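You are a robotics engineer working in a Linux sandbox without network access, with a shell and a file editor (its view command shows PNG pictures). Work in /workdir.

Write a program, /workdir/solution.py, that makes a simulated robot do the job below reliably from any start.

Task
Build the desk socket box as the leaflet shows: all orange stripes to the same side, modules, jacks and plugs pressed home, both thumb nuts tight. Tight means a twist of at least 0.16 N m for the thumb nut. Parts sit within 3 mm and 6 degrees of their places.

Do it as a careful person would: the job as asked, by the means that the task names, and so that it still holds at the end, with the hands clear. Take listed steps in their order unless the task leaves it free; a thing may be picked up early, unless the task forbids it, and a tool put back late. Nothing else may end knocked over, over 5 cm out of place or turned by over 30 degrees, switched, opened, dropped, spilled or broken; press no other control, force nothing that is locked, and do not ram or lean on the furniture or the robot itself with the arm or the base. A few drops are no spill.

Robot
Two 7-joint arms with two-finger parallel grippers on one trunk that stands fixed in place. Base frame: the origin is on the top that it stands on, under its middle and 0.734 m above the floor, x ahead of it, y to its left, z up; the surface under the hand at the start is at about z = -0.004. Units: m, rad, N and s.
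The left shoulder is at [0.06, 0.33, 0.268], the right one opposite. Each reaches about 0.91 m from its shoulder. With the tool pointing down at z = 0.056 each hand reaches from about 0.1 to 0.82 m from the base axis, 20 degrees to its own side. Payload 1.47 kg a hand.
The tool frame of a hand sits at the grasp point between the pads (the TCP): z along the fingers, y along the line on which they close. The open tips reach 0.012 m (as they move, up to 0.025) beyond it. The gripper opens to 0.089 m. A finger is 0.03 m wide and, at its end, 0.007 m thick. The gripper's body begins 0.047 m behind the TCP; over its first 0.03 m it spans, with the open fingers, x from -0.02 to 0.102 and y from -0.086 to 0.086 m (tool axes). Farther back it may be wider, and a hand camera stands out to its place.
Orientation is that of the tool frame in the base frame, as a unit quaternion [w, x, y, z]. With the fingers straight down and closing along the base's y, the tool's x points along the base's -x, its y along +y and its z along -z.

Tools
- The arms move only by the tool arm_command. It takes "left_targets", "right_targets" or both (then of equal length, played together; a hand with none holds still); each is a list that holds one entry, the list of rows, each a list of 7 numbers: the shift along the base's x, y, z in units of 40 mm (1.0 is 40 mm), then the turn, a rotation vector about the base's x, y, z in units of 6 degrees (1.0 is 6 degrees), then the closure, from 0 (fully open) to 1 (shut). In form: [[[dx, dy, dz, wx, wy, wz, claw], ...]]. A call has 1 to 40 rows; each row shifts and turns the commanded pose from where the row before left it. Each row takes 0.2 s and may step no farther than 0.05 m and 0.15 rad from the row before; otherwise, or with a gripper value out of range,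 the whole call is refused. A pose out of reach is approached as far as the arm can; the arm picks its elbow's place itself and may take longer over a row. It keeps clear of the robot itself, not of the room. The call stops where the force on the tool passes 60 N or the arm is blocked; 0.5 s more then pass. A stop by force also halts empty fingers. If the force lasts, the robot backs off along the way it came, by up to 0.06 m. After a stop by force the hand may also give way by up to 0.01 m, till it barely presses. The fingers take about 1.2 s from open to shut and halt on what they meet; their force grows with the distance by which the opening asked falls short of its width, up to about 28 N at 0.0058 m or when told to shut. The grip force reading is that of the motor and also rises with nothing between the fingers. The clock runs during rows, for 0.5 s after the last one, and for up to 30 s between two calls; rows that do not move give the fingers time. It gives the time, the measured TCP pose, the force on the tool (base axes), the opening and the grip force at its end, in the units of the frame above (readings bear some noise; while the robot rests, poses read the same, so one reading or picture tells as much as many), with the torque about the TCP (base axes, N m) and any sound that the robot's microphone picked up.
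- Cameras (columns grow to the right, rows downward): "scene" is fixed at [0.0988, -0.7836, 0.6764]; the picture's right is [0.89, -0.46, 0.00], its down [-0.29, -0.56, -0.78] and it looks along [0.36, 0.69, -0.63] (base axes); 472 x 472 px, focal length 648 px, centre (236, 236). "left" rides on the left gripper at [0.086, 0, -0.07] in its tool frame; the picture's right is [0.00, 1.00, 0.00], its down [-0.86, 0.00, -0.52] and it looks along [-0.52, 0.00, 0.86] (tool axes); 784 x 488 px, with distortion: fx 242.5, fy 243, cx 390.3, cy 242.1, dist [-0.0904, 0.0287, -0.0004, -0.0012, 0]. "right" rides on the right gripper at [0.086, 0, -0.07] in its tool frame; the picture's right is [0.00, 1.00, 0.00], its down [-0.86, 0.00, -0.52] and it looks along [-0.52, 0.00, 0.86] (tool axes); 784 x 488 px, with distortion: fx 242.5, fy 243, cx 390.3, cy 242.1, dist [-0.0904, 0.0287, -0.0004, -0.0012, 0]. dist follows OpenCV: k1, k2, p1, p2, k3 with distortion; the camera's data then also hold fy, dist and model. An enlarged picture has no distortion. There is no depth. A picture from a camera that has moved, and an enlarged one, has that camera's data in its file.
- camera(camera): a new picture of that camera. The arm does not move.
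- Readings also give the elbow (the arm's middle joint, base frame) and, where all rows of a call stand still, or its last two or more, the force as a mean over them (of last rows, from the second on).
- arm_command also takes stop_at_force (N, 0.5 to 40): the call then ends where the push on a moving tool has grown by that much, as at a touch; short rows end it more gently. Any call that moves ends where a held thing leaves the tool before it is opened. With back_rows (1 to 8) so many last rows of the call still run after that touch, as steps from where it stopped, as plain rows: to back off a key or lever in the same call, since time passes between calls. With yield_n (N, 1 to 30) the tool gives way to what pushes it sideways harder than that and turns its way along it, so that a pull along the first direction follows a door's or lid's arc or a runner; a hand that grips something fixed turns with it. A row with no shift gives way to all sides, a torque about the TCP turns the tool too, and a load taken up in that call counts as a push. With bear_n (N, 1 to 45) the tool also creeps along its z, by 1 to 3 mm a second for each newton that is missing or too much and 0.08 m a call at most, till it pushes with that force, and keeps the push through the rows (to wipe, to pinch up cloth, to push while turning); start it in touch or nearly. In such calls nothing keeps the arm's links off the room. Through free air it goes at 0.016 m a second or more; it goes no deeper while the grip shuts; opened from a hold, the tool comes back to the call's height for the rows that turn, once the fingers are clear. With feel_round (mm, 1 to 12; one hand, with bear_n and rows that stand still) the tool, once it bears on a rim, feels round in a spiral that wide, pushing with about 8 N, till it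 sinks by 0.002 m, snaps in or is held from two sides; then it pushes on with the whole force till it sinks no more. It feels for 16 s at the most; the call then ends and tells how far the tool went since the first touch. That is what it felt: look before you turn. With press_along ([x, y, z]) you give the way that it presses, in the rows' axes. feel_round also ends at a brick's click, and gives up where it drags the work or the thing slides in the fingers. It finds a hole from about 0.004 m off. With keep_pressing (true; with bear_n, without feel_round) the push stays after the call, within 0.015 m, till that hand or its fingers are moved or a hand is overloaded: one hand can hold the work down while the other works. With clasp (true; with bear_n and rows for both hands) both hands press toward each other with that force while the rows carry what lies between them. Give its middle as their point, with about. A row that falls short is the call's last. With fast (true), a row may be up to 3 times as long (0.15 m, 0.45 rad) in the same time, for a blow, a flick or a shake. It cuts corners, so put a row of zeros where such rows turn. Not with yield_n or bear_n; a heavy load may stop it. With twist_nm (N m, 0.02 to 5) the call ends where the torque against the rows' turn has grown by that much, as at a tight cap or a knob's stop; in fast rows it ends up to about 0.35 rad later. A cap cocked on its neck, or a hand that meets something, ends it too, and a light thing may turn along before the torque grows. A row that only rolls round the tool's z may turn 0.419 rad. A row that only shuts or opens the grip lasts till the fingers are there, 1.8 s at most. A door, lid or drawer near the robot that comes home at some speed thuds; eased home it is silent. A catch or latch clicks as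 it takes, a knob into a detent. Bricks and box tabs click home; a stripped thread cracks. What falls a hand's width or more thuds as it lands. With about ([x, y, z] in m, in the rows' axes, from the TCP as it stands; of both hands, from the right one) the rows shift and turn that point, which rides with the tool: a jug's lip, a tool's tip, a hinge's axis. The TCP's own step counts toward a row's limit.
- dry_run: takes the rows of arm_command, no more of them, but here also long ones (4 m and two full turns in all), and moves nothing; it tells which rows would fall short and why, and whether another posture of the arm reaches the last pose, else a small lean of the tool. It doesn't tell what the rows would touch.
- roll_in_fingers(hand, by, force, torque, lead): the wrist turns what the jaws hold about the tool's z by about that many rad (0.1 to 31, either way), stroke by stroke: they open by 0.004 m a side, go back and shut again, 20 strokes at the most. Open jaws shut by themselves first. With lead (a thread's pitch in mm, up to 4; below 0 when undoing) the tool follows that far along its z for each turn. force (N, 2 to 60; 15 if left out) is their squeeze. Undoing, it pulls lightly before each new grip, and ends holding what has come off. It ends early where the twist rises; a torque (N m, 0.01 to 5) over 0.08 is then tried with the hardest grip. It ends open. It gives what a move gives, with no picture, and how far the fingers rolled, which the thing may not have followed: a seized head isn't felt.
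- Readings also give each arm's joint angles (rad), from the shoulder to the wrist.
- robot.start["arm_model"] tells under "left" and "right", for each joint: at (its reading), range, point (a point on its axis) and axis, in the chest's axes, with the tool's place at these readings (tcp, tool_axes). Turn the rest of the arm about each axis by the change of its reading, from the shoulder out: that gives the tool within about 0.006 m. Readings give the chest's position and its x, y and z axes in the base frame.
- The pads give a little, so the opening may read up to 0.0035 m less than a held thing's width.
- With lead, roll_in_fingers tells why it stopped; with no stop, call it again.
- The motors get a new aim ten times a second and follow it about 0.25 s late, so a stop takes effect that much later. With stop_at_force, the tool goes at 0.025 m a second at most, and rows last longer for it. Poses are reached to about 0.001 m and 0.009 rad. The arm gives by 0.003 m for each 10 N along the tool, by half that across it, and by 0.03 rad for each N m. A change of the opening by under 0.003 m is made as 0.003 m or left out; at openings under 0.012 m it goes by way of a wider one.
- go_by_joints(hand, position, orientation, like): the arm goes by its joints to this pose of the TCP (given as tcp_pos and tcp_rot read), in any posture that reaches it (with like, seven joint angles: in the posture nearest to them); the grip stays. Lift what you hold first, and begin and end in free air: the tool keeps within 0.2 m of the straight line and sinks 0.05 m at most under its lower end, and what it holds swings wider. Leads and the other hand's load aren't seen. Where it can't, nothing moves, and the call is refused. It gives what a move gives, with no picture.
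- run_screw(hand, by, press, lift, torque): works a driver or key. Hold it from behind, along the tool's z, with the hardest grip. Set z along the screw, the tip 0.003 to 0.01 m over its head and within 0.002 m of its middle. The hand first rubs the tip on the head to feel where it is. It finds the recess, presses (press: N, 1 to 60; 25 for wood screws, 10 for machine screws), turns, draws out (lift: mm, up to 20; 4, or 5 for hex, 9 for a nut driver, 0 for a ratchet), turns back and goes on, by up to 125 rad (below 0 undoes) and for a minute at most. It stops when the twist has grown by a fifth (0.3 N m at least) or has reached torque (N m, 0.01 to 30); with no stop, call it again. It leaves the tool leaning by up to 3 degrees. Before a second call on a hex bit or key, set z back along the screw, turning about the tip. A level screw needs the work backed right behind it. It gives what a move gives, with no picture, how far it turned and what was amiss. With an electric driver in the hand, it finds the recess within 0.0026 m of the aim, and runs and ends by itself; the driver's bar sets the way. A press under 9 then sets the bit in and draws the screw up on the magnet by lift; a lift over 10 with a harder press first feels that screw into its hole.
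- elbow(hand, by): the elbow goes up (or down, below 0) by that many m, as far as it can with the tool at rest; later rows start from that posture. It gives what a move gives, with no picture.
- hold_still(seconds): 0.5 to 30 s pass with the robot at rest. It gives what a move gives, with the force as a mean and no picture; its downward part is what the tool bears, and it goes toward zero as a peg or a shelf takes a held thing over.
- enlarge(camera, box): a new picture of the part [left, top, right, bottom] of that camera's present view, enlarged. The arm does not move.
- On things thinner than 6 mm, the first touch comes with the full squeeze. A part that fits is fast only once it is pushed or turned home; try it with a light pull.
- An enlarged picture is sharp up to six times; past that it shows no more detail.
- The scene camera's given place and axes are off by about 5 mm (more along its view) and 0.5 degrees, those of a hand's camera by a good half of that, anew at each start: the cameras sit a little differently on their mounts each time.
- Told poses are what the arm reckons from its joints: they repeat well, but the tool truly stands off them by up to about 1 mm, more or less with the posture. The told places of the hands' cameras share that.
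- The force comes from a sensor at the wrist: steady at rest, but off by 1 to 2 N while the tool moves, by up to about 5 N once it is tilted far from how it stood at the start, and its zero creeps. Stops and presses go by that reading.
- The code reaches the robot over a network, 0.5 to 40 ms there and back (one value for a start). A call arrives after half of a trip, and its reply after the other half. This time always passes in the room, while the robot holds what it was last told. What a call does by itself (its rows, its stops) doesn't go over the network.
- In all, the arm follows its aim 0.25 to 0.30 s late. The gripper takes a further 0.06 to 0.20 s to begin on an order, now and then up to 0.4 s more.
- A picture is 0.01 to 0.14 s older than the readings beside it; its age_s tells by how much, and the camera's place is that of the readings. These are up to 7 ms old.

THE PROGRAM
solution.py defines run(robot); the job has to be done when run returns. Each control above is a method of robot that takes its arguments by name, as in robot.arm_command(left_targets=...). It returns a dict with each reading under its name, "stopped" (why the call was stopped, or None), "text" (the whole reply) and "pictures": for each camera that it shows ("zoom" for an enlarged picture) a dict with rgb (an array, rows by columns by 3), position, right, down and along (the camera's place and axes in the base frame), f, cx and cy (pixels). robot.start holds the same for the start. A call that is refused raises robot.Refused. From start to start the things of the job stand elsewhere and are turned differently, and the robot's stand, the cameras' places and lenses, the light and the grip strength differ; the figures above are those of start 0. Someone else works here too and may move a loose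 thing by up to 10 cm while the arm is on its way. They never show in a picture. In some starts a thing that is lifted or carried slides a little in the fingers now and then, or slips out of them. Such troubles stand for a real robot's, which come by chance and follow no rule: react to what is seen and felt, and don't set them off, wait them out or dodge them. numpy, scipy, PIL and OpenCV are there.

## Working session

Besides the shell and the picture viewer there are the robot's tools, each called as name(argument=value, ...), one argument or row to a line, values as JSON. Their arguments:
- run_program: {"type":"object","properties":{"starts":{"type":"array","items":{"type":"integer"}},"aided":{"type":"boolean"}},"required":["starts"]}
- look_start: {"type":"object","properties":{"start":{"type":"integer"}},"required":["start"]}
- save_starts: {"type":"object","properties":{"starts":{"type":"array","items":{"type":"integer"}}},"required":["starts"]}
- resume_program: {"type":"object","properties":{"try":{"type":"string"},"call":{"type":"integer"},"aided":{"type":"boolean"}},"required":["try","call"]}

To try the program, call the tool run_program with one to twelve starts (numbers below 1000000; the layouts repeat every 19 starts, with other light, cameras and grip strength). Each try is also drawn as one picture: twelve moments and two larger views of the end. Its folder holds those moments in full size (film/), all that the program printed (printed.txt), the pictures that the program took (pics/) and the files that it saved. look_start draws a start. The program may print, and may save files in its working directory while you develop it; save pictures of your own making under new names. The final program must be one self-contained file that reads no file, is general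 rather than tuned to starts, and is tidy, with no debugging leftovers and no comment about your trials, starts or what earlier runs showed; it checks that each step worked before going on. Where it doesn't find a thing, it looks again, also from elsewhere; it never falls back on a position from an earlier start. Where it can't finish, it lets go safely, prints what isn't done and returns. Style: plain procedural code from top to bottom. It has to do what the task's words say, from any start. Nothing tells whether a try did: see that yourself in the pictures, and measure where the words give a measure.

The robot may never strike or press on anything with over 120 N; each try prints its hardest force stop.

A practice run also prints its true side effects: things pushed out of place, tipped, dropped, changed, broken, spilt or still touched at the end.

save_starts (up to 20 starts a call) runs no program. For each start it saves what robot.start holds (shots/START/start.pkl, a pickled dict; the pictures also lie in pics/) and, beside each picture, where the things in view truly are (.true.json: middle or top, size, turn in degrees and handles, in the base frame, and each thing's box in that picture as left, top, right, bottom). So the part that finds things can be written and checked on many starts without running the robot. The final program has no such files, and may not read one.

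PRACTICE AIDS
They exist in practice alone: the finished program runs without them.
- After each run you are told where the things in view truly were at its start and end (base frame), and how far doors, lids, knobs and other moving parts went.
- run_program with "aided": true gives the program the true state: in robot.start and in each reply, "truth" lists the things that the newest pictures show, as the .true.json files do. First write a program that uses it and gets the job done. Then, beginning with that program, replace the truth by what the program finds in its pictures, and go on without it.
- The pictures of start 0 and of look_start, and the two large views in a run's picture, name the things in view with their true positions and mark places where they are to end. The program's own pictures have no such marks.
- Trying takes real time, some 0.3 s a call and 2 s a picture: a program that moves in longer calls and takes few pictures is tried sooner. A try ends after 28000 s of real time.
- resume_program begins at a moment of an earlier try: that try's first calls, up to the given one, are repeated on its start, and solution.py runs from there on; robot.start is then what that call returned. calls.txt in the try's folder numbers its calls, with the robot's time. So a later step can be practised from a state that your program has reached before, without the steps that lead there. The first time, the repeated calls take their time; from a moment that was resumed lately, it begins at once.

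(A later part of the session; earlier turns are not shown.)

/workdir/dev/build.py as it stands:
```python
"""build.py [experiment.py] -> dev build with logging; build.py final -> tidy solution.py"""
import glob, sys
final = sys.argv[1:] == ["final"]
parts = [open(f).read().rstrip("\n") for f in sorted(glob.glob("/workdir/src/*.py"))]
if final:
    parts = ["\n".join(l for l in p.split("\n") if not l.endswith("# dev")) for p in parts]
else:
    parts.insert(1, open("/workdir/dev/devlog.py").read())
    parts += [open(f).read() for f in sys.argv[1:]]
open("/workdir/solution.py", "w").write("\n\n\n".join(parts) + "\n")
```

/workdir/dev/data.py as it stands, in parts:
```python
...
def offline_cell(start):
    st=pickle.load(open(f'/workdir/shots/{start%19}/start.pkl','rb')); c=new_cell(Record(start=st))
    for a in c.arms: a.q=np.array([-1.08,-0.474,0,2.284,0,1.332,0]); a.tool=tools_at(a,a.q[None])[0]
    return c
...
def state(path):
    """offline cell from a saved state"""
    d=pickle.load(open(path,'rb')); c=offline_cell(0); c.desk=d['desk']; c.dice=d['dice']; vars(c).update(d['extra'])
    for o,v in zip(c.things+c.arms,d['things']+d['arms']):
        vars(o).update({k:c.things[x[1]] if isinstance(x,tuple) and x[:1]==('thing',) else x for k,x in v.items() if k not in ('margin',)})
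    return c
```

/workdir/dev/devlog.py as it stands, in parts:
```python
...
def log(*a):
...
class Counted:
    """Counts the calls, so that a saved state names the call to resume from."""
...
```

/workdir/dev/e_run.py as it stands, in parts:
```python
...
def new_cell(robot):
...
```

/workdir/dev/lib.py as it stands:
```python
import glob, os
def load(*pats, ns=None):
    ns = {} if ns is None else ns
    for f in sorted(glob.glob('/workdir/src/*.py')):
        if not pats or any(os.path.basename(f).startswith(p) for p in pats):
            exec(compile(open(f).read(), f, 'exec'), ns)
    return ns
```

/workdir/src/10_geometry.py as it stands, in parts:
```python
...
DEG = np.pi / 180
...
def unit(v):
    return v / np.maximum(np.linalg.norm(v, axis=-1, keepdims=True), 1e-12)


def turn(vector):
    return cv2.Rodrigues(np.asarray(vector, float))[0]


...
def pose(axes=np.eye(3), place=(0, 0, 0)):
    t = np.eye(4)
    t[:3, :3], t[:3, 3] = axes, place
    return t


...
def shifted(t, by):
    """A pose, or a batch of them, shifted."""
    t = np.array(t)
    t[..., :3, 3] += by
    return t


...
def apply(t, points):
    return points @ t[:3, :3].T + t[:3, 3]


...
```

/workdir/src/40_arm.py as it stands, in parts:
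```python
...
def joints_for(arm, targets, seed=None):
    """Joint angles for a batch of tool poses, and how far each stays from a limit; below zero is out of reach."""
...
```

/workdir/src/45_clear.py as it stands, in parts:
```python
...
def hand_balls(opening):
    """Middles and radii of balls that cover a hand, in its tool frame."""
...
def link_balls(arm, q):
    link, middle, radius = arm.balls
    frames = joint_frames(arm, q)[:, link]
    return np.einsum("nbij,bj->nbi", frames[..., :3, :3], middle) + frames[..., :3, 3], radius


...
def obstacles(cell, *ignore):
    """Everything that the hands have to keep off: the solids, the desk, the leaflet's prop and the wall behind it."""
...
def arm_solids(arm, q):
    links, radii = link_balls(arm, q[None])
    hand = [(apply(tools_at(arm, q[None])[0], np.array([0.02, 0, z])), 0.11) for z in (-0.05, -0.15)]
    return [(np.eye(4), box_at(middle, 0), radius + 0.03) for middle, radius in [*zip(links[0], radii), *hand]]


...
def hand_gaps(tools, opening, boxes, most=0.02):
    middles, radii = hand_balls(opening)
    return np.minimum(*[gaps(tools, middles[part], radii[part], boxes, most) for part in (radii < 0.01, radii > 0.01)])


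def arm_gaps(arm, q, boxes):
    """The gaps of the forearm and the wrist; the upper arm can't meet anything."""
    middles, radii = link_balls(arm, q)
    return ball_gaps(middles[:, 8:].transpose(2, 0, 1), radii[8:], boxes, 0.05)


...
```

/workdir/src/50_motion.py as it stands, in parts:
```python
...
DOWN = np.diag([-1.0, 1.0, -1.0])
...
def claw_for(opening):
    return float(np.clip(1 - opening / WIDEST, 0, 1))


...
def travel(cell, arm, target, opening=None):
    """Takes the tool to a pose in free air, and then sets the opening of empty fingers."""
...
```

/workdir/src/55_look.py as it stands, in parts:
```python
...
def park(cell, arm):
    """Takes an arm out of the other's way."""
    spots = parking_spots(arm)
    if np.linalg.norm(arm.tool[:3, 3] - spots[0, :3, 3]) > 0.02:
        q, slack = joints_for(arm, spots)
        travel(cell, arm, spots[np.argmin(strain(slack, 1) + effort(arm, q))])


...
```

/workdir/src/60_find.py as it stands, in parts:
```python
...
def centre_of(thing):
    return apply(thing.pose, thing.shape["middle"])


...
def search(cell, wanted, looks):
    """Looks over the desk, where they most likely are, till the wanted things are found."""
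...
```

```bash
cd /workdir && grep -m3 'plan white' runs/028_start22/log.txt; grep -e 'plan .* inf direct' runs/028_start23/log.txt | sed -n '1p;4p;7p'; grep -h FOUND runs/028_start2[23]/log.txt | cut -c1-90; python3 - <<'E'
exec(open('/workdir/dev/data.py').read())
c=state(sorted(glob.glob('runs/028_start22/state/*'))[0]); a=c.arms[0]
print(a.range.T); print(a.point, a.axis, a.at)
for lean in (0,15,30,45,60):
    p=np.array([0.185,0.373,0.045]); d=unit((p-a.shoulder)*(1,1,0)); yaw=np.arctan2(d[1],d[0])
    t=pose(turn(Z*(yaw+np.pi))@DOWN@turn(-Y*lean*DEG),p); T=np.array([t,shifted(t,Z*.085)]); q,s=joints_for(a,T); print(lean,t[:3,2],q,s, hand_gaps(T,.057,obstacles(c,*c.parts),.1))
for s in (22,23):
    c=state(sorted(glob.glob('runs/028_start%d/state/*'%s))[0]); print(c.leaflet.pose[:3,3],c.leaflet.pose[:3,0]); print([(p.name[:6],None if p.pose is None else centre_of(p)[:2]) for p in c.parts[:6]])
E
```

```text
 331.8 plan white socket module inf direct inf here inf there 0.2227
 334.4 plan white socket module inf direct inf here inf there 0.2227
 337.0 plan white socket module inf direct inf here inf there 0.2227
 123.2 plan switch module inf direct inf here inf there 0.2227
 133.2 plan white socket module inf direct inf here inf there 0.2227
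 268.8 plan data module inf direct inf here inf there 0.2227
 125.3 FOUND [('housing', 1.0), ('leaflet', 0.48), ('stand', 0.91), ('switch module', 0.72
 120.4 FOUND [('housing', 1.0), ('leaflet', 0.0), ('stand', 0.62), ('switch module', 0.75)
[[-3.054 -2.025 -3.054 -0.052 -3.054 -1.658 -3.054]
 [ 3.054  2.059  3.054  3.159  3.054  3.107  3.054]]
[[0.06  0.33  0.268]
 [0.06  0.33  0.268]
 [0.015 0.222 0.537]
 [0.059 0.245 0.553]
 [0.358 0.426 0.59 ]
 [0.358 0.426 0.59 ]
 [0.421 0.468 0.493]] [[ 0.     0.    -1.   ]
 [-0.922  0.388  0.   ]
 [ 0.155  0.368 -0.917]
 [-0.523  0.818  0.24 ]
 [-0.822 -0.558  0.111]
 [-0.562  0.827 -0.001]
 [ 0.     0.001  1.   ]] [-1.172 -0.41   0.645  2.02   0.245  1.461  2.546]
0 [ 0.  0. -1.] [[-0.332 -1.605  0.     3.451 -0.     1.295 -0.   ]
 [-0.332 -1.547  0.     3.199 -0.     1.489 -0.   ]] [-0.292 -0.04 ] [-0.016 -0.02 ]
15 [-0.245 -0.084 -0.966] [[-0.332 -0.702  0.     3.182 -0.     0.924 -0.   ]
 [-0.332 -1.005  0.     3.032 -0.     1.376 -0.   ]] [-0.023  0.127] [0.007 0.005]
30 [-0.473 -0.163 -0.866] [[-0.332 -0.31   0.     2.964 -0.     1.011 -0.   ]
 [-0.332 -0.61   0.     2.865 -0.     1.41  -0.   ]] [0.195 0.294] [0.025 0.027]
45 [-0.669 -0.23  -0.707] [[-0.332 -0.003  0.     2.757 -0.     1.173 -0.   ]
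 [-0.332 -0.285  0.     2.704 -0.     1.508 -0.   ]] [0.402 0.455] [0.022 0.024]
60 [-0.819 -0.282 -0.5  ] [[-0.332  0.27   0.     2.559 -0.     1.359 -0.   ]
 [-0.332  0.001  0.     2.551 -0.     1.636 -0.   ]] [0.6   0.608] [-0.008  0.022]
[ 0.518  0.115 -0.006] [-0.238 -0.971  0.   ]
[('switch', array([0.357, 0.687])), ('white ', array([0.187, 0.372])), ('red so', array([0.454, 0.356])), ('chargi', array([0.432, 0.138])), ('data m', array([0.29 , 0.612])), ('phone ', array([0.227, 0.247]))]Traceback (most recent call last):
  File "<stdin>", line 8, in <module>
TypeError: 'NoneType' object is not subscriptable
```

View /workdir/runs/028_start19/film.png

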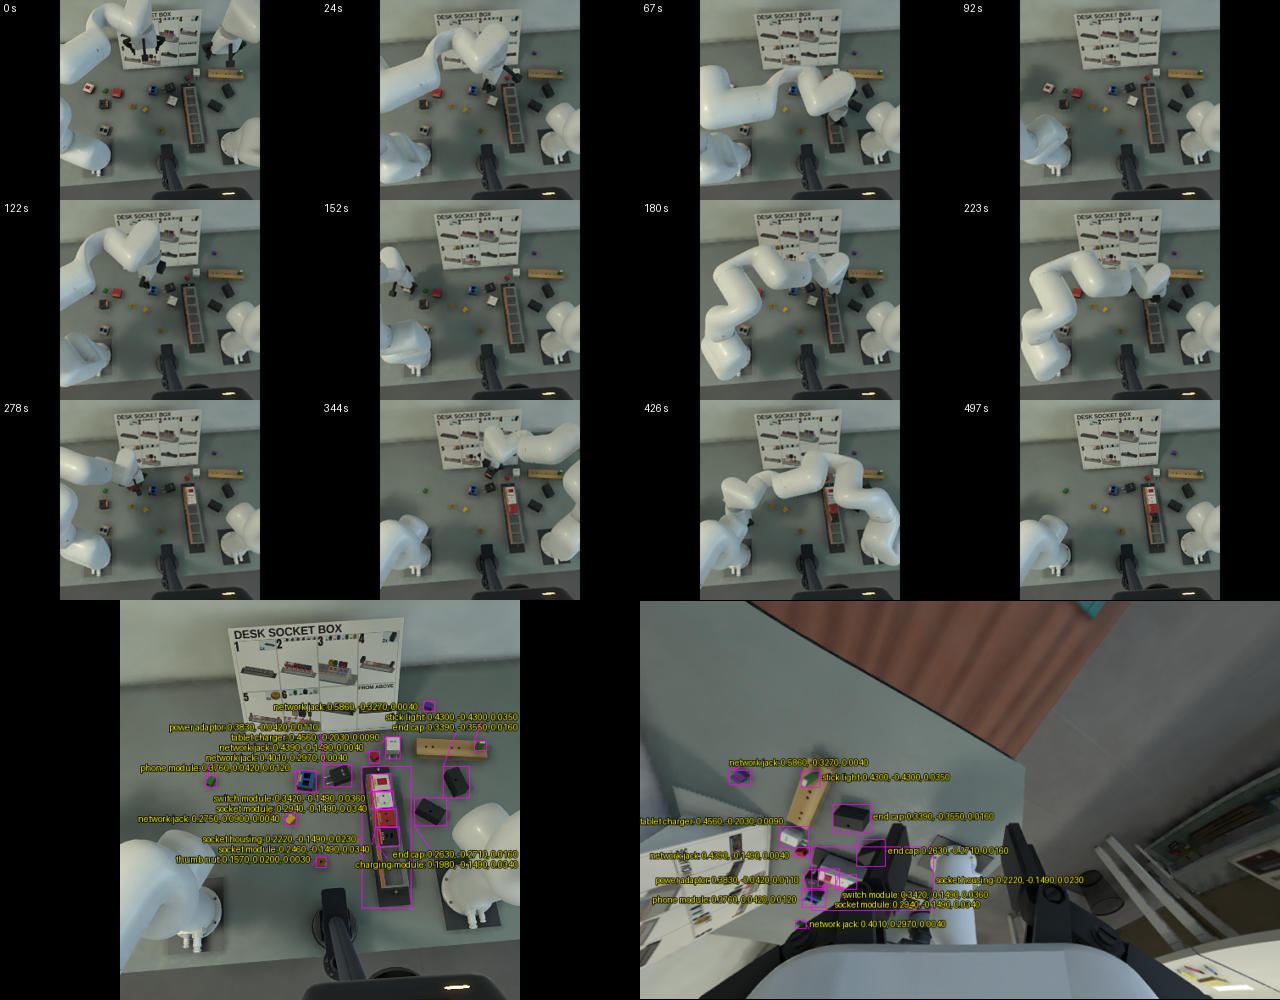

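```bash
cd /workdir && cat > dev/e_probe.py <<'E'
def run(robot):
    cell = new_cell(Counted(robot)); out = []; rng = np.random.default_rng(int(abs(robot.start["left_tcp_pos"][0]) * 1e4))
    L, R = cell.arms
    for arm in cell.arms: park(cell, arm)
    t0 = time.time()
    for kind, goal, n in (("other", L.shoulder, 70), ("mast", np.zeros(3), 25), ("own", R.shoulder, 30)):
        k = 0
        while k < n:
            b = rng.uniform(*dict(other=(-1.3, 0.3), mast=(-0.8, 1.2), own=(0.0, 0.8))[kind]); d = np.array([np.cos(b), np.sin(b), 0])
            axes = turn(Z * rng.uniform(0, 6.28)) @ DOWN @ turn(Y * rng.choice([0, rng.uniform(-60, 30)]) * DEG)
            a = pose(axes, goal * (1, 1, 0) + d * 0.36 + Z * 0.2 + axes[:, 2] * (0.12, 0.12, 0)); z = rng.choice([0.04, 0.12, 0.22])
            if joints_for(R, np.array([a, shifted(a, Z * (z - 0.2))]))[1].min() < 0.2: continue
            if min(hand_gaps(a[None], 0.06, obstacles(cell) + arm_solids(L, L.q))[0], arm_gaps(R, joints_for(R, a[None])[0], obstacles(cell) + arm_solids(L, L.q))[0]) < 0.019: continue
            try: travel(cell, R, a, 0.06)
            except Setback as e:
                log(e); continue
            k += 1
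            rows = [[0, 0, (z - 0.2) / 0.04, 0, 0, 0, claw_for(0.06)]] + [[*map(float, -d * 0.008 / 0.04), 0, 0, 0, claw_for(0.06)]] * 39
            r = robot.dry_run(right_targets=[rows])
            out.append(dict(kind=kind, a=shifted(a, Z * (z - 0.2)), d=d, q=R.q, ql=L.q, text=r["text"], keys=list(r)))
            pickle.dump(out, open("probe.pkl", "wb"))
    print(time.time() - t0)
E
python3 dev/build.py dev/e_probe.py
```

```text
(no output)
```

run_program(
  starts=[0],
  aided=true,
)

```text
start 0: the program ran to its end; ended at 423 s after 317 calls; force stops 0; side effects: none; picture: runs/029_start0/film.png
truly, at the start (base frame, m): socket housing middle [0.222, -0.149, 0.023], turned -180.0 degrees; end cap middle [0.263, -0.271, 0.016], turned -37.0 degrees; end cap middle [0.339, -0.355, 0.016], turned -75.0 degrees; switch module middle [0.415, 0.382, 0.014], turned -27.0 degrees; socket module middle [0.306, -0.054, 0.012], turned 153.0 degrees; socket module middle [0.376, 0.233, 0.012], turned -103.0 degrees; charging module middle [0.319, 0.301, 0.012], turned 0.0 degrees; phone module middle [0.376, 0.042, 0.012], turned 166.0 degrees; network jack middle [0.275, 0.09, 0.004], turned 135.0 degrees; network jack middle [0.401, 0.297, 0.004], turned -26.0 degrees; network jack middle [0.586, -0.327, 0.004], turned -118.0 degrees; network jack middle [0.439, -0.149, 0.004], turned 30.0 degrees; tablet charger middle [0.456, -0.203, 0.009], turned 84.0 degrees; power adaptor middle [0.383, -0.042, 0.011], turned 16.0 degrees; stick light middle [0.43, -0.43, 0.035], turned -98.0 degrees; thumb nut middle [0.299, 0.154, 0.003], turned 39.0 degrees
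truly, at the end (base frame, m): socket housing middle [0.222, -0.149, 0.023], turned -180.0 degrees; end cap middle [0.263, -0.271, 0.016], turned -37.0 degrees; end cap middle [0.339, -0.355, 0.016], turned -75.0 degrees; switch module middle [0.415, 0.382, 0.014], turned -27.0 degrees; socket module middle [0.306, -0.054, 0.012], turned 153.0 degrees; socket module middle [0.376, 0.233, 0.012], turned -103.0 degrees; charging module middle [0.319, 0.301, 0.012], turned 0.0 degrees; data module middle [0.181, 0.298, 0.012], turned 69.0 degrees; phone module middle [0.376, 0.042, 0.012], turned 166.0 degrees; network jack middle [0.275, 0.09, 0.004], turned 135.0 degrees; network jack middle [0.401, 0.297, 0.004], turned -26.0 degrees; network jack middle [0.586, -0.327, 0.004], turned -118.0 degrees; network jack middle [0.439, -0.149, 0.004], turned 30.0 degrees; tablet charger middle [0.456, -0.203, 0.009], turned 84.0 degrees; power adaptor middle [0.383, -0.042, 0.011], turned 16.0 degrees; stick light middle [0.43, -0.43, 0.035], turned -98.0 degrees
309.65612506866455
```

```bash
cd /workdir && cat > dev/pr.py <<'E'
exec(open('/workdir/dev/data.py').read())
import re,collections
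P=pickle.load(open('/workdir/runs/029_start0/probe.pkl','rb')); c=offline_cell(0); L,R=c.arms
for p in P:
    m=re.search(r'\(row (\d+): ([^;]*);',p['text']); p['row'],p['why']=(int(m[1]),m[2]) if m else (41,'none')
    p['t']=shifted(p['a'],-p['d']*0.008*(p['row']-1.5)); p['qq']=joints_for(R,p['t'][None],p['q'])[0][0]
if __name__=='__main__':
    print(P[0]['keys'][:6],P[0]['text'][:700]); print(collections.Counter((p['kind'],p['why']) for p in P))
E
python3 dev/pr.py
```

```text
['stopped', 'text', 'right hand would fall short', 'truth', 'pictures'] right hand would fall short: row 25, 26, 27, 28, 29, 30, 31, 32, 33, 34, 35, 36, 37, 38, 39, 40 (row 25: the arm would meet the other arm; short by 0.01 m and 0.0 rad; no clear posture reaches the last pose from here)
Counter({('other', 'the arm would meet the other arm'): 67, ('own', "the arm would meet the robot's body"): 30, ('mast', "the arm would meet the robot's body"): 14, ('mast', 'none'): 9, ('other', "the arm would meet the robot's body"): 3, ('mast', 'the arm would meet the other arm'): 2})
```

```bash
cd /workdir && cat > /tmp/f.py <<'E'
__name__='x'; exec(open('/workdir/dev/pr.py').read())
def seg(P,a,b):
    s=np.clip((P-a)@(b-a)/((b-a)@(b-a)),0,1); return np.linalg.norm(P-a-s[:,None]*(b-a),axis=1)
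rows=[]
for p in P:
    if p['why']=='none' or (p['kind']=='other')!=('other' in p['why']): continue
    t=p['t']; m,r=hand_balls(.06); H=apply(t,m); lb,lr=link_balls(R,p['qq'][None])
    g=dict(other=L.shoulder,own=R.shoulder,mast=np.array([0,0,.1]))[p['kind']]; a=g*(1,1,0)
    ax=apply(t,np.linspace(0,-.17,18)[:,None]*Z); d=seg(ax,a,g)
    loc=t[:3,:3].T@-p['d']
    rows.append((p['kind'],np.degrees(np.arctan2(loc[1],loc[0])),np.degrees(np.arcsin(loc[2])),t[2,3]*1000,(seg(H,a,g)-r).min()*1000,d.min()*1000,d.argmin()*10,seg(lb[0,12:],a,g).min()*1000,seg(lb[0,6:12],a,g).min()*1000,np.linalg.norm((t[:3,3]-g)[:2])*1000))
print('kind dirn lean z | handgap axis at wrist forearm tcp')
for k in ('other','own','mast'):
    rr=sorted([r for r in rows if r[0]==k],key=lambda r:(r[3],r[2]))
    print(k); print('\n'.join(' | '.join(' '.join('%4d'%v for v in r[1:]) for r in rr[i:i+2]) for i in range(0,len(rr),2)))
E
python3 /tmp/f.py
```

```text
kind dirn lean z | handgap axis at wrist forearm tcp
other
  56  -36   40   83  129  170  139  157  236 |  -74   -7   40  130  174  170  176  200  201
 -34   -5   40  107  182  170  185  207  200 |   69   -3   40  114  169  170  170  236  180
 -34   -3   40   99  176  170  178  210  187 |  -91    0   40  111  179  140  180  200  182
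 146    0   40  115  172    0  171  236  172 |  -14    0   40   76  180    0  180  233  180
 -99    0   40  102  172    0  172  228  172 |  -72    0   40  104  172    0  172  208  172
 175    0   40  121  179    0  179  223  179 |  -65    0   40  116  180    0  180  197  180
-109    0   40  113  180    0  180  237  180 |  153    1   40  113  169    0  172  226  169
  69    6   40   79  146    0  159  218  146 |  -37  -25  120  138  183  170  183  193  257
 -63  -14  120  141  184  170  189  228  231 |  -87   -4  120  112  163  140  163  211  199
 -98   -2  120  132  194  160  194  243  203 | -157    0  120  121  179  150  179  251  181
 143    0  120  116  172    0  171  249  172 |    8    0  120   72  180    0  180  261  180
-145    0  120  131  188    0  188  234  188 |  169    0  120  120  180    0  179  259  180
-121    0  120  120  180    0  180  232  180 |  -71    0  120  121  188    0  188  238  188
 -95    0  120  109  180    0  180  215  180 |  -19    0  120   88  188    0  188  239  188
 -81    4  120   99  169   60  174  266  171 |  -33   23  120  124  175    0  231  280  175
 167   43  120   62   90    0  192  247   90 |  -42  -24  220  136  200  150  200  260  248
 -57  -14  220  139  197  110  200  276  222 |   33  -11  220  117  206   90  213  302  221
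  48  -10  220  128  197   90  205  275  212 |   83  -10  220  139  187  150  187  280  231
  48   -8  220  133  204   80  215  271  214 | -128   -6  220  145  195   70  209  298  202
 -63   -5  220  143  201   70  217  306  208 |  -97   -3  220  151  216   80  228  319  224
 152    0  220  137  187    0  213  319  187 |  -62    0  220  125  187    0  213  316  187
  19    0  220  137  236    0  257  340  236 |  144    0  220  123  172    0  199  270  172
  10    0  220  132  236    0  257  312  236 |  -66    0  220  131  196    0  220  313  196
  82    0  220  133  204    0  227  330  204 |  -12    0  220  148  252    0  271  354  252
 171    0  220  143  195    0  220  318  195 |  -18    0  220  136  236    0  257  330  236
 -53    0  220  132  188    0  213  314  188 | -167    0  220  143  196    0  220  305  196
  75    0  220  143  212    0  235  318  212 | -163    0  220  143  196    0  220  309  196
-141    0  220  139  188    0  213  288  188 |  -95    0  220  141  212    0  235  302  212
-152    0  220  144  195    0  220  323  195 |  -49    0  220  136  196    0  220  306  196
 -55    0  220  137  196    0  220  309  196 |   44    4  220  136  194    0  229  327  194
  46    5  220  138  193    0  229  329  193 | -140    5  220  135  177    0  215  314  177
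 -61    7  220  137  197    0  236  296  197 |  122   22  220  131  183    0  242  295  183
 143   27  220  120  160    0  238  301  160 | -130   34  220  126  169    0  251  347  169
-119   34  220  128  175    0  248  348  175
own
  93    4   40   96  155  100  159  140  176 |   60   11   40   77  138    0  115   92  138
 -66   11   40   90  155    0  138  115  155 |  -28   17   40   55  113    0  119   96  113
 -32   17   40   66  121    0  128  105  121 |   37   18   40   74  121    0  129  107  121
-102   19   40   87  158   40  183  174  161 | -139   20   40   85  126    0  144  120  126
 114   24   40   79  142    0  185  162  142 | -138   26   40   82  124    0  170  145  124
 120   39   40   69  116    0  191  191  116 |  -51   12  120   67  118    0  130  119  118
 130   16  120   71  120    0  143  131  120 | -119   16  120   63  124    0  144  131  124
 139   27  120   64  107    0  165  157  107 | -139   42  120   73  116    0  208  199  116
 167   49  120   69   98    0  210  204   98 |   93    5  220   81  139   90  150  160  160
 -67   11  220   67  134    0  176  188  134 |   99   12  220   68  134   70  153  171  147
  34   13  220   68  106    0  168  190  106 | -104   14  220   67  138   50  166  182  142
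-161   16  220   69   97    0  169  194   97 |  108   17  220   63  134   30  168  186  135
-118   20  220   59  122    0  174  193  122 |   34   21  220   66  107    0  181  201  107
 -40   22  220   65  107    0  180  200  107 | -177   26  220   61   77    0  168  201   77
-165   36  220   63   93    0  195  218   93 | -133   39  220   65  108    0  197  218  108
mast
-155  -23   40   23   81  100   93  205  117 |   83  -10   40   28   75  130   77  156  139
 -66    0   40   31   92    0  128  208   92 | -166    0   40   25   67    0  112  211   67
 -84    0   40   37  107    0  140  210  107 |  -62    0   40   34   91    0  128  208   91
  -5    0   40   20  123    0  153  209  123 |  -52    0   40   43   91    0  128  212   91
 -71    0   40   34  100    0  134  210  100 |  -42  -43  120   46  125  120  128  222  173
 -89    0  120   32   88   80  114  234  114 |  -34    0  120   27   55    0  177  274   51
-141   28  120   19   60    0  182  292   56 |   85    0  220  100  130    0  274  378   51
```

```bash
cd /workdir; for s in 19 21 22 23 24 25; do echo $s $(grep -e 'long leaflet' -e picture runs/028_start$s/log.txt | grep -B1 leaflet | grep -v '^--' | awk '/picture/{p=$3} /leaflet/{printf "%s:%.2f ",p,$4}' | cut -c1-150) $(grep -m2 calibrated runs/028_start$s/log.txt | awk '{print $NF}'); done; dev/V 028_start23 4 0.45 7 8 9 10 11 12 13 14 15 16 17 18
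```

```text
19 7:0.77 0.9949 0.952
21 7:0.17 9:0.08 10:0.00 11:0.00 12:0.00 13:0.00 14:0.00 15:0.35 16:0.00 17:0.00 18:0.24 19:0.71 0.9668 0.9773
22 7:0.33 9:0.00 10:0.00 11:0.00 12:0.40 13:0.00 14:0.00 15:0.00 16:0.00 17:0.00 18:0.48 19:0.00 24:0.26 25:0.00 26:0.64 1.0 0.9773
23 7:0.00 9:0.08 10:0.00 11:0.12 12:0.00 13:0.23 14:0.08 15:0.01 16:0.00 17:0.00 18:0.00 19:0.30 20:0.00 24:0.00 25:0.00 30:0.00 35:0.00 39:0.00 40:0.00 1.0 0.9943
24 7:0.81 1.0 1.0
25 7:0.00 9:0.00 10:0.00 11:0.00 12:0.00 13:0.85 0.9886 1.0
```

View /workdir/v/a.png

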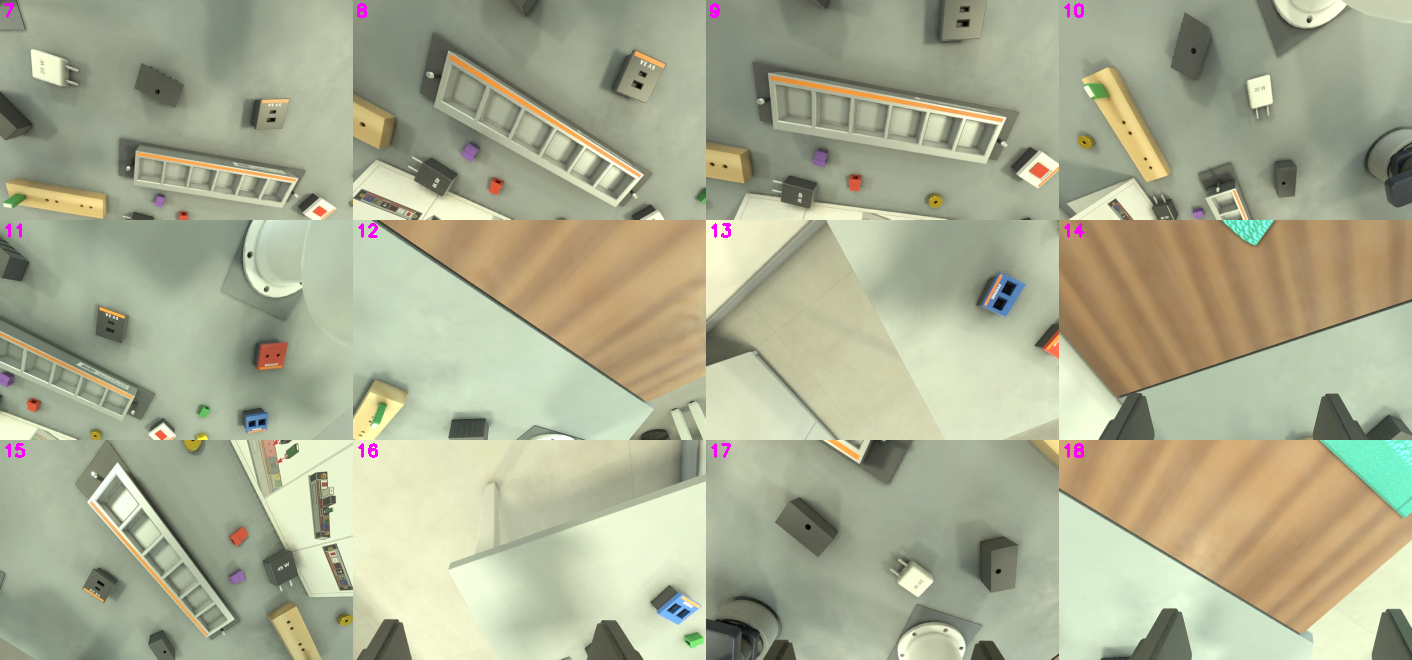

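```bash
cd /workdir && dev/L 028_start22 10000 130 | grep -m1 -B12 "isn't home" | grep -v TOUCH; echo; dev/L 028_start21 10000 130 | grep -m1 -A16 "=== charger" | grep -v -e TOUCH -e STATE -e ====; echo; grep -h -B1 SLID runs/028_*/log.txt | grep load | tr -s ' ' | sed 's/ module//; s/\(\.[0-9][0-9]\)[0-9]*/\1/g' | cut -c1-130
```

```text
 182.0 pressed [352.8 228.3 73.2] [-1.2 -4.3 26.4] 24.0 [ -2.6 -4.5 -22.5]
 183.4 pressed [352.7 227.8 73. ] [-3. -6.2 32.3] 25.5 [ -3.2 -6.65 -27. ]
 184.9 pressed [352.3 227.2 72.7] [-2.1 -3.6 35.8] 26.7 [ -4.7 -9.75 -31.5 ]
 187.2 pressed [352.2 227.5 72.7] [-2.4 -6.3 43.1] 25.2 [ -5.75 -11.55 -36. ]
 189.4 pressed [352.6 227.4 64.8] [ 2.7 6.2 32.7] 52.5 [ -6.95 -14.7 -40.5 ]
 192.7 >> stopped in row 5: the held thing left the tool
 192.7 pressed [350.7 226.8 49.6] [-3. -5.7 8.8] 60.9 [-0. -0. -0.]
 194.2 pressed [350.7 226.9 50. ] [ 0.2 0.2 10.8] 60.3 [-1.5 -2.85 -4.5 ]
 195.6 pressed [350.9 226.7 46. ] [ 0.5 0.3 11.4] 63.9 [-1.4 -2.75 -9. ]
 197.8 press touch True [-1.806 0.327 -3.678] [-4. -6.2 12.3]
 198.9 >> stopped in row 2: the held thing left the tool
 198.9 SETBACK the switch module isn't home

1455.8 plan charger 6.9806 direct 6.9806 here 0.4031 there 0.1203
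1461.1 inspect charger -> charger 0.6769 [-78.517 -13.88 0.05 ] [ -0.387 0.376 -179.989]
1461.1 SETBACK the charger needs another grasp
1464.7 plan charger 7.3701 direct 14.918 here 0.4103 there 0.1203
1467.0 inspect charger -> charger 0.7648 [ 0.065 -0.005 -0.186] [0.05 0.027 0.008]
1471.9 gripped charger 36.0 of 36.0 off [ 0.14 0.411 -0.198] [ 0.172 0.245 -0.119] [0.3 0.1 0.6] 28.1
1473.3 load charger 0.708 [ 0.114 -0.01 -0.054] [ 0.041 -0.134 -0.014] or 0.7265 [ 0.585 0.066 -0.485] 2.6979
1480.2 load charger 0.7709 [ 0.137 -0.018 0.017] [ 0.077 -0.104 -0.018] or 0.7739 [ 0.195 -0.017 -0.031] -0.1614
1485.3 put down charger -0.1731 [-0.1 -0.1 1.1]
1487.7 plan charger 4.9382 direct 4.9382 here 0.4268 there 0.1203
1494.2 inspect charger -> charger 0.5377 [-29.269 -73.31 0.249] [ 0.064 0.282 179.9 ]
1494.2 SETBACK the charger needs another grasp

 157.1 load switch 0.11 [-0.11 0.01 -0.16] [ 0.04 -0.00 -0.00] or 0.83 [-0.39 -0.06 6.47] 1.25
 286.3 load red socket 0.32 [ 0.05 -0.47 0.30] [-0.45 -0.04 -0.01] or 0.93 [-0.42 0.02 3.49] -0.50
 336.5 load charging 0.44 [ 0.73 -0.03 1.06] [ 0.02 -0.14 -0.01] or 0.85 [-0.12 -0.01 2.17] -0.59
 606.5 load yellow jack 0.75 [-0.10 -0. -0.15] [-0.03 -0.15 0.00] or 1.0 [ 2.13 -0. -0.05] 12.75
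 642.2 load yellow jack 0.73 [0.60 0.02 0.43] [-0.00 0.03 -0.00] or 0.91 [0.15 0.05 1.25] 0.89
 775.5 load purple jack 0.32 [ 0.08 -0.01 0.03] [ 0.00 -0.00 -0.00] or 0.85 [0.54 0.05 2.32] -0.27
 856.2 load red jack 0.19 [ 0.04 -0.04 -0.00] [ 0.02 0.02 -0.00] or 0.91 [0.59 0.01 2.93] 1.25
 929.0 load end cap 0.32 [0.03 0.00 0.01] [ 0.01 -0.02 -0.00] or 1.0 [0.31 0.50 1.19] 1.93
1643.7 load charger 0.70 [ 0.17 -0.03 0.57] [ 0.03 -0.16 -0.01] or 0.89 [-0.33 -0.04 1.18] 0.53
 156.7 load red socket 0.78 [0.07 0.09 0.19] [-0.04 -0.15 0.05 ] or 1.0 [-0.66 0.06 0.15] -1.63
 269.6 load charging 0.75 [ 0.65 -0.08 0.78] [-0.13 -0.48 0.02] or 0.98 [0.11 0.02 1.97] -0.19
 411.1 load phone 0.48 [ 0.50 -0.29 0.63] [-0.15 -0.45 -0.01 ] or 0.89 [-0.57 -0.00 2.64] 0.54
 383.9 load charging 0.25 [-0.01 -0.02 -0.04] [-0.01 -0.13 0.01] or 0.92 [-0.34 0.03 5.41] -1.65
 513.5 load yellow jack 0.66 [0.18 0.05 0.12] [-0.08 0.03 0.02] or 0.89 [ 1.27 0.11 -1.12] -0.09
 713.5 load green jack 0.19 [-0.11 0.03 -0.14] [-0.00 0.04 0.00] or 0.73 [-1.01 -0.05 -0.32] -1.87
1127.8 load red jack 0.77 [0.13 0.07 0.06] [-0.04 -0. 0.02] or 0.94 [ 1.13 0.17 -0.91 ] 0.44
```

```bash
cd /workdir && dev/L 028_start22 10000 130 | grep -m1 -B26 "isn't home" | grep -v TOUCH | head -10; python3 - <<'E'
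import glob,re
for r in sorted(glob.glob('/workdir/runs/028*')):
    out=[];cur='';last=None;snap=False
    for l in open(r+'/log.txt'):
        s=l[7:].strip()
        if s.startswith('====='): cur=s[6:10]
        if s.startswith('press touch'):
            z=float(re.findall(r'-?\d+\.\d*',s)[2]); out.append(('%s '%cur if cur else '')+'%.1f'%z); cur=''; last=0
        if 'heard: snap' in s: out.append('@%s'%last if not cur else 'early')
        if s.startswith('pressed'): last=round(float(re.findall(r'-?\d+\.\d*',s)[5]))
    print(r[-2:],' '.join(out))
E
grep -B1 -e 'inspect charger' -e 'inspect adaptor' runs/028_start21/log.txt | awk '/picture/{p=$3} /inspect/{printf "%s:%s:%.2f ",p,substr($3,1,2),$6}'; echo; grep -B1 -e 'inspect green' -e 'inspect red j' runs/028_start25/log.txt | awk '/picture/{p=$3} /inspect/{printf "%s:%s:%.2f ",p,substr($3,1,2),$8}'
```

```text
 142.8 load switch module 0.6708 [-0.277 -0.04 -0.154] [-0.074 0.069 -0.001] or 0.7146 [-0.968 0.036 0.586] -0.1987
 148.3 load switch module 0.6879 [-0.055 0.014 0.05 ] [-0.064 0.009 0.003] or 0.7432 [-0.488 0.085 0.553] -0.1781
 148.3 seat seen 0.8821 [-0.676 -0.723 -0.117] -0.0474
 150.4 lined up [-0.292 0.266 26.96 ] [0.181 0.019 0.108]
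 152.6 inserted [ 0.26 -0.364 21.046] [ 0.2 0.4 -0.4]
 155.4 pushed [-0.178 -0.252 5.358] [ 0. 0. -0.3]
 158.6 STATE placed switch module call 86
 172.8 press touch True [-0.406 0.527 1.322] [-0.1 -0.3 -0.7]
 174.2 pressed [352.4 227.8 73.1] [-1.6 -2.3 4. ] 28.5 [-0.05 -0.15 -4.5 ]
 176.5 pressed [352.6 228.7 73.4] [-0.1 -0.4 8.6] 28.5 [-0.85 -1.3 -9. ]
19 swit 2.1 @20 0.6 whit 1.5 @26 0.5 red  1.6 @22 0.3 char 1.9 @22 0.8
21 swit 1.5 @18 0.5 whit 1.3 @29 0.1 red  1.0 @34 -0.1 char 1.3 @31 0.1 data 1.5 @34 0.6 phon 1.6 @36 0.3 early yell 0.3 early gree -0.2 early purp -0.3 early red  0.1 stic 5.7 @51 -0.6 char 6.2 @10 -0.3
22 early swit 1.3 -3.7 char 1.6 @7 0.3 data 1.3 @9 0.0 phon 1.3 @0 0.4 red  0.8 @8 -0.2
23 red  1.7 @28 0.5 char 1.8 @30 0.6 phon 2.2 @34 0.7
24 swit 1.2 @38 0.3 whit 1.3 @37 -0.0 red  1.4 @32 0.4 char 1.2 @37 -0.0 data 1.3 @37 -0.0
25 swit 2.7 @13 1.4 1.5 early whit 1.3 0.7 red  1.9 @7 0.9 char 1.8 @9 0.5 data 1.8 @0 0.8 phon 1.8 @9 0.6 yell 2.7 @0 1.2 0.6 early gree 0.5 purp 5.7 @6 0.4
164:ch:0.68 166:ch:0.76 171:ch:0.54 173:ch:0.46 175:ad:0.52 177:ad:0.97 179:ad:0.50 191:ch:0.79 197:ad:0.80 202:ad:0.88 204:ad:0.75 206:ad:0.90 208:ad:0.73 210:ad:0.89 212:ad:0.74 214:ad:0.73 
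78:gr:0.37 87:gr:0.85 92:gr:0.84 108:re:0.48 117:re:0.42 123:re:0.49 151:re:0.56 156:re:0.58 
```

```bash
cd /workdir && for s in 19 21 22 24 25; do grep pressed runs/028_start$s/log.txt | head -9 | python3 -c "
import sys,re
print($s,[(float(l.split()[0]),w) for l in sys.stdin for w in [float(re.findall(r'\] (\S+) \[',l)[0])] if w>10])"; done; grep -A14 'placed stick' runs/028_start21/log.txt | grep -v -e travel -e 'force on the tool' | tr -s ' ' | cut -c1-100;  dev/V 028_start21 4 0.45 164 171 173 175 179 197 202 204; cp v/a.png v/b.png; dev/V 028_start25 4 0.45 78 108 117 123; python3 -c "
import cv2,numpy as np; cv2.imwrite('v/a.png',np.vstack([cv2.imread('v/b.png'),cv2.imread('v/a.png')]))"; grep 'inspect adaptor' runs/028_start21/log.txt | tr -s ' ' | cut -c1-110
```

```text
19 [(175.1, 28.1), (176.5, 28.4), (177.8, 28.8), (179.8, 29.6)]
21 [(178.3, 27.9), (179.7, 28.9), (181.9, 24.1)]
22 [(174.2, 28.5), (176.5, 28.5), (178.6, 23.1), (179.9, 28.8), (182.0, 24.0), (183.4, 25.5), (184.9, 26.7), (187.2, 25.2), (189.4, 52.5)]
24 [(105.9, 28.3), (107.3, 28.8), (109.4, 23.5), (111.4, 24.4), (112.8, 24.9), (114.1, 25.5), (115.5, 26.0)]
25 [(197.8, 28.0), (199.2, 28.8), (201.3, 28.0), (205.2, 28.0), (206.6, 28.5), (207.9, 28.5), (210.0, 28.8), (212.4, 22.7), (214.8, 30.0)]
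1576.1 STATE placed stick light call 971
1589.5 press touch True [ 0.827 -0.477 5.724] [ 0.1 -0.1 0.7]
1590.9 pressed [ 331.2 -151.4 113. ] [-0.2 0.2 6.1] 0.0 [ 0.05 -0.05 -4.5 ]
1592.3 pressed [ 331.5 -152.2 112.2] [ 0.1 -0.2 10.6] 0.0 [-0.05 0.05 -9. ]
1593.7 pressed [ 332.4 -154.4 111.2] [-0.5 -0.7 14.6] 0.0 [ 0. -0.05 -13.5 ]
1595.0 pressed [ 332.6 -155.3 110.7] [-1.5 1.8 21.3] 0.0 [ -0.25 -0.4 -18. ]
1596.4 pressed [ 332.8 -155.3 110.6] [-1.6 3.2 26.9] 0.0 [ -1. 0.5 -22.5]
1597.8 pressed [ 332.9 -155.1 110.6] [-1.1 3.1 33.4] 0.0 [ -1.8 2.1 -27. ]
1599.2 pressed [ 332.8 -155. 110.6] [-2. 4.4 39.2] 0.0 [ -2.35 3.65 -31.5 ]
1600.6 pressed [ 332.9 -154.8 110.6] [-1.1 2.8 43.2] 0.0 [ -3.35 5.85 -36. ]
1602.0 pressed [ 333.3 -154.7 110.3] [-2.9 5.1 50.7] 0.0 [ -3.9 7.25 -40.5 ]
1604.2 >> heard: snap
1511.4 inspect adaptor -> adaptor 0.5207 [79.361 37.112 -1.041] [ -0.035 -0.526 178.441]
1523.8 inspect adaptor -> adaptor 0.9675 [-80.816 -34.881 0.099] [ 0.802 0.364 -179.904]
1533.8 inspect adaptor -> adaptor 0.4956 [77.524 33.595 -0.869] [ 0.296 0.684 -179.965]
1683.1 inspect adaptor -> adaptor 0.7955 [-0.066 -0.33 -0.798] [-0.352 0.58 -0.162]
1709.3 inspect adaptor -> adaptor 0.8771 [44.205 75.018 -1.884] [ 0.687 1.056 179.445]
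1718.0 inspect adaptor -> adaptor 0.7465 [-45.173 -76.235 0.159] [ 0.064 -0.315 179.798]
1726.7 inspect adaptor -> adaptor 0.8993 [44.424 74.952 -1.828] [ -0.065 0.61 179.685]
1736.3 inspect adaptor -> adaptor 0.7258 [-44.407 -76.553 0.41 ] [ 0.303 -0.368 179.895]
1745.7 inspect adaptor -> adaptor 0.8912 [44.245 74.429 -2.529] [ 0.427 1.022 179.777]
1755.9 inspect adaptor -> adaptor 0.7393 [-44.737 -76.332 -0.263] [ 0.006 -0.91 179.862]
1764.5 inspect adaptor -> adaptor 0.7319 [44.321 75.08 -1.169] [ -0.13 0.216 179.894]
```

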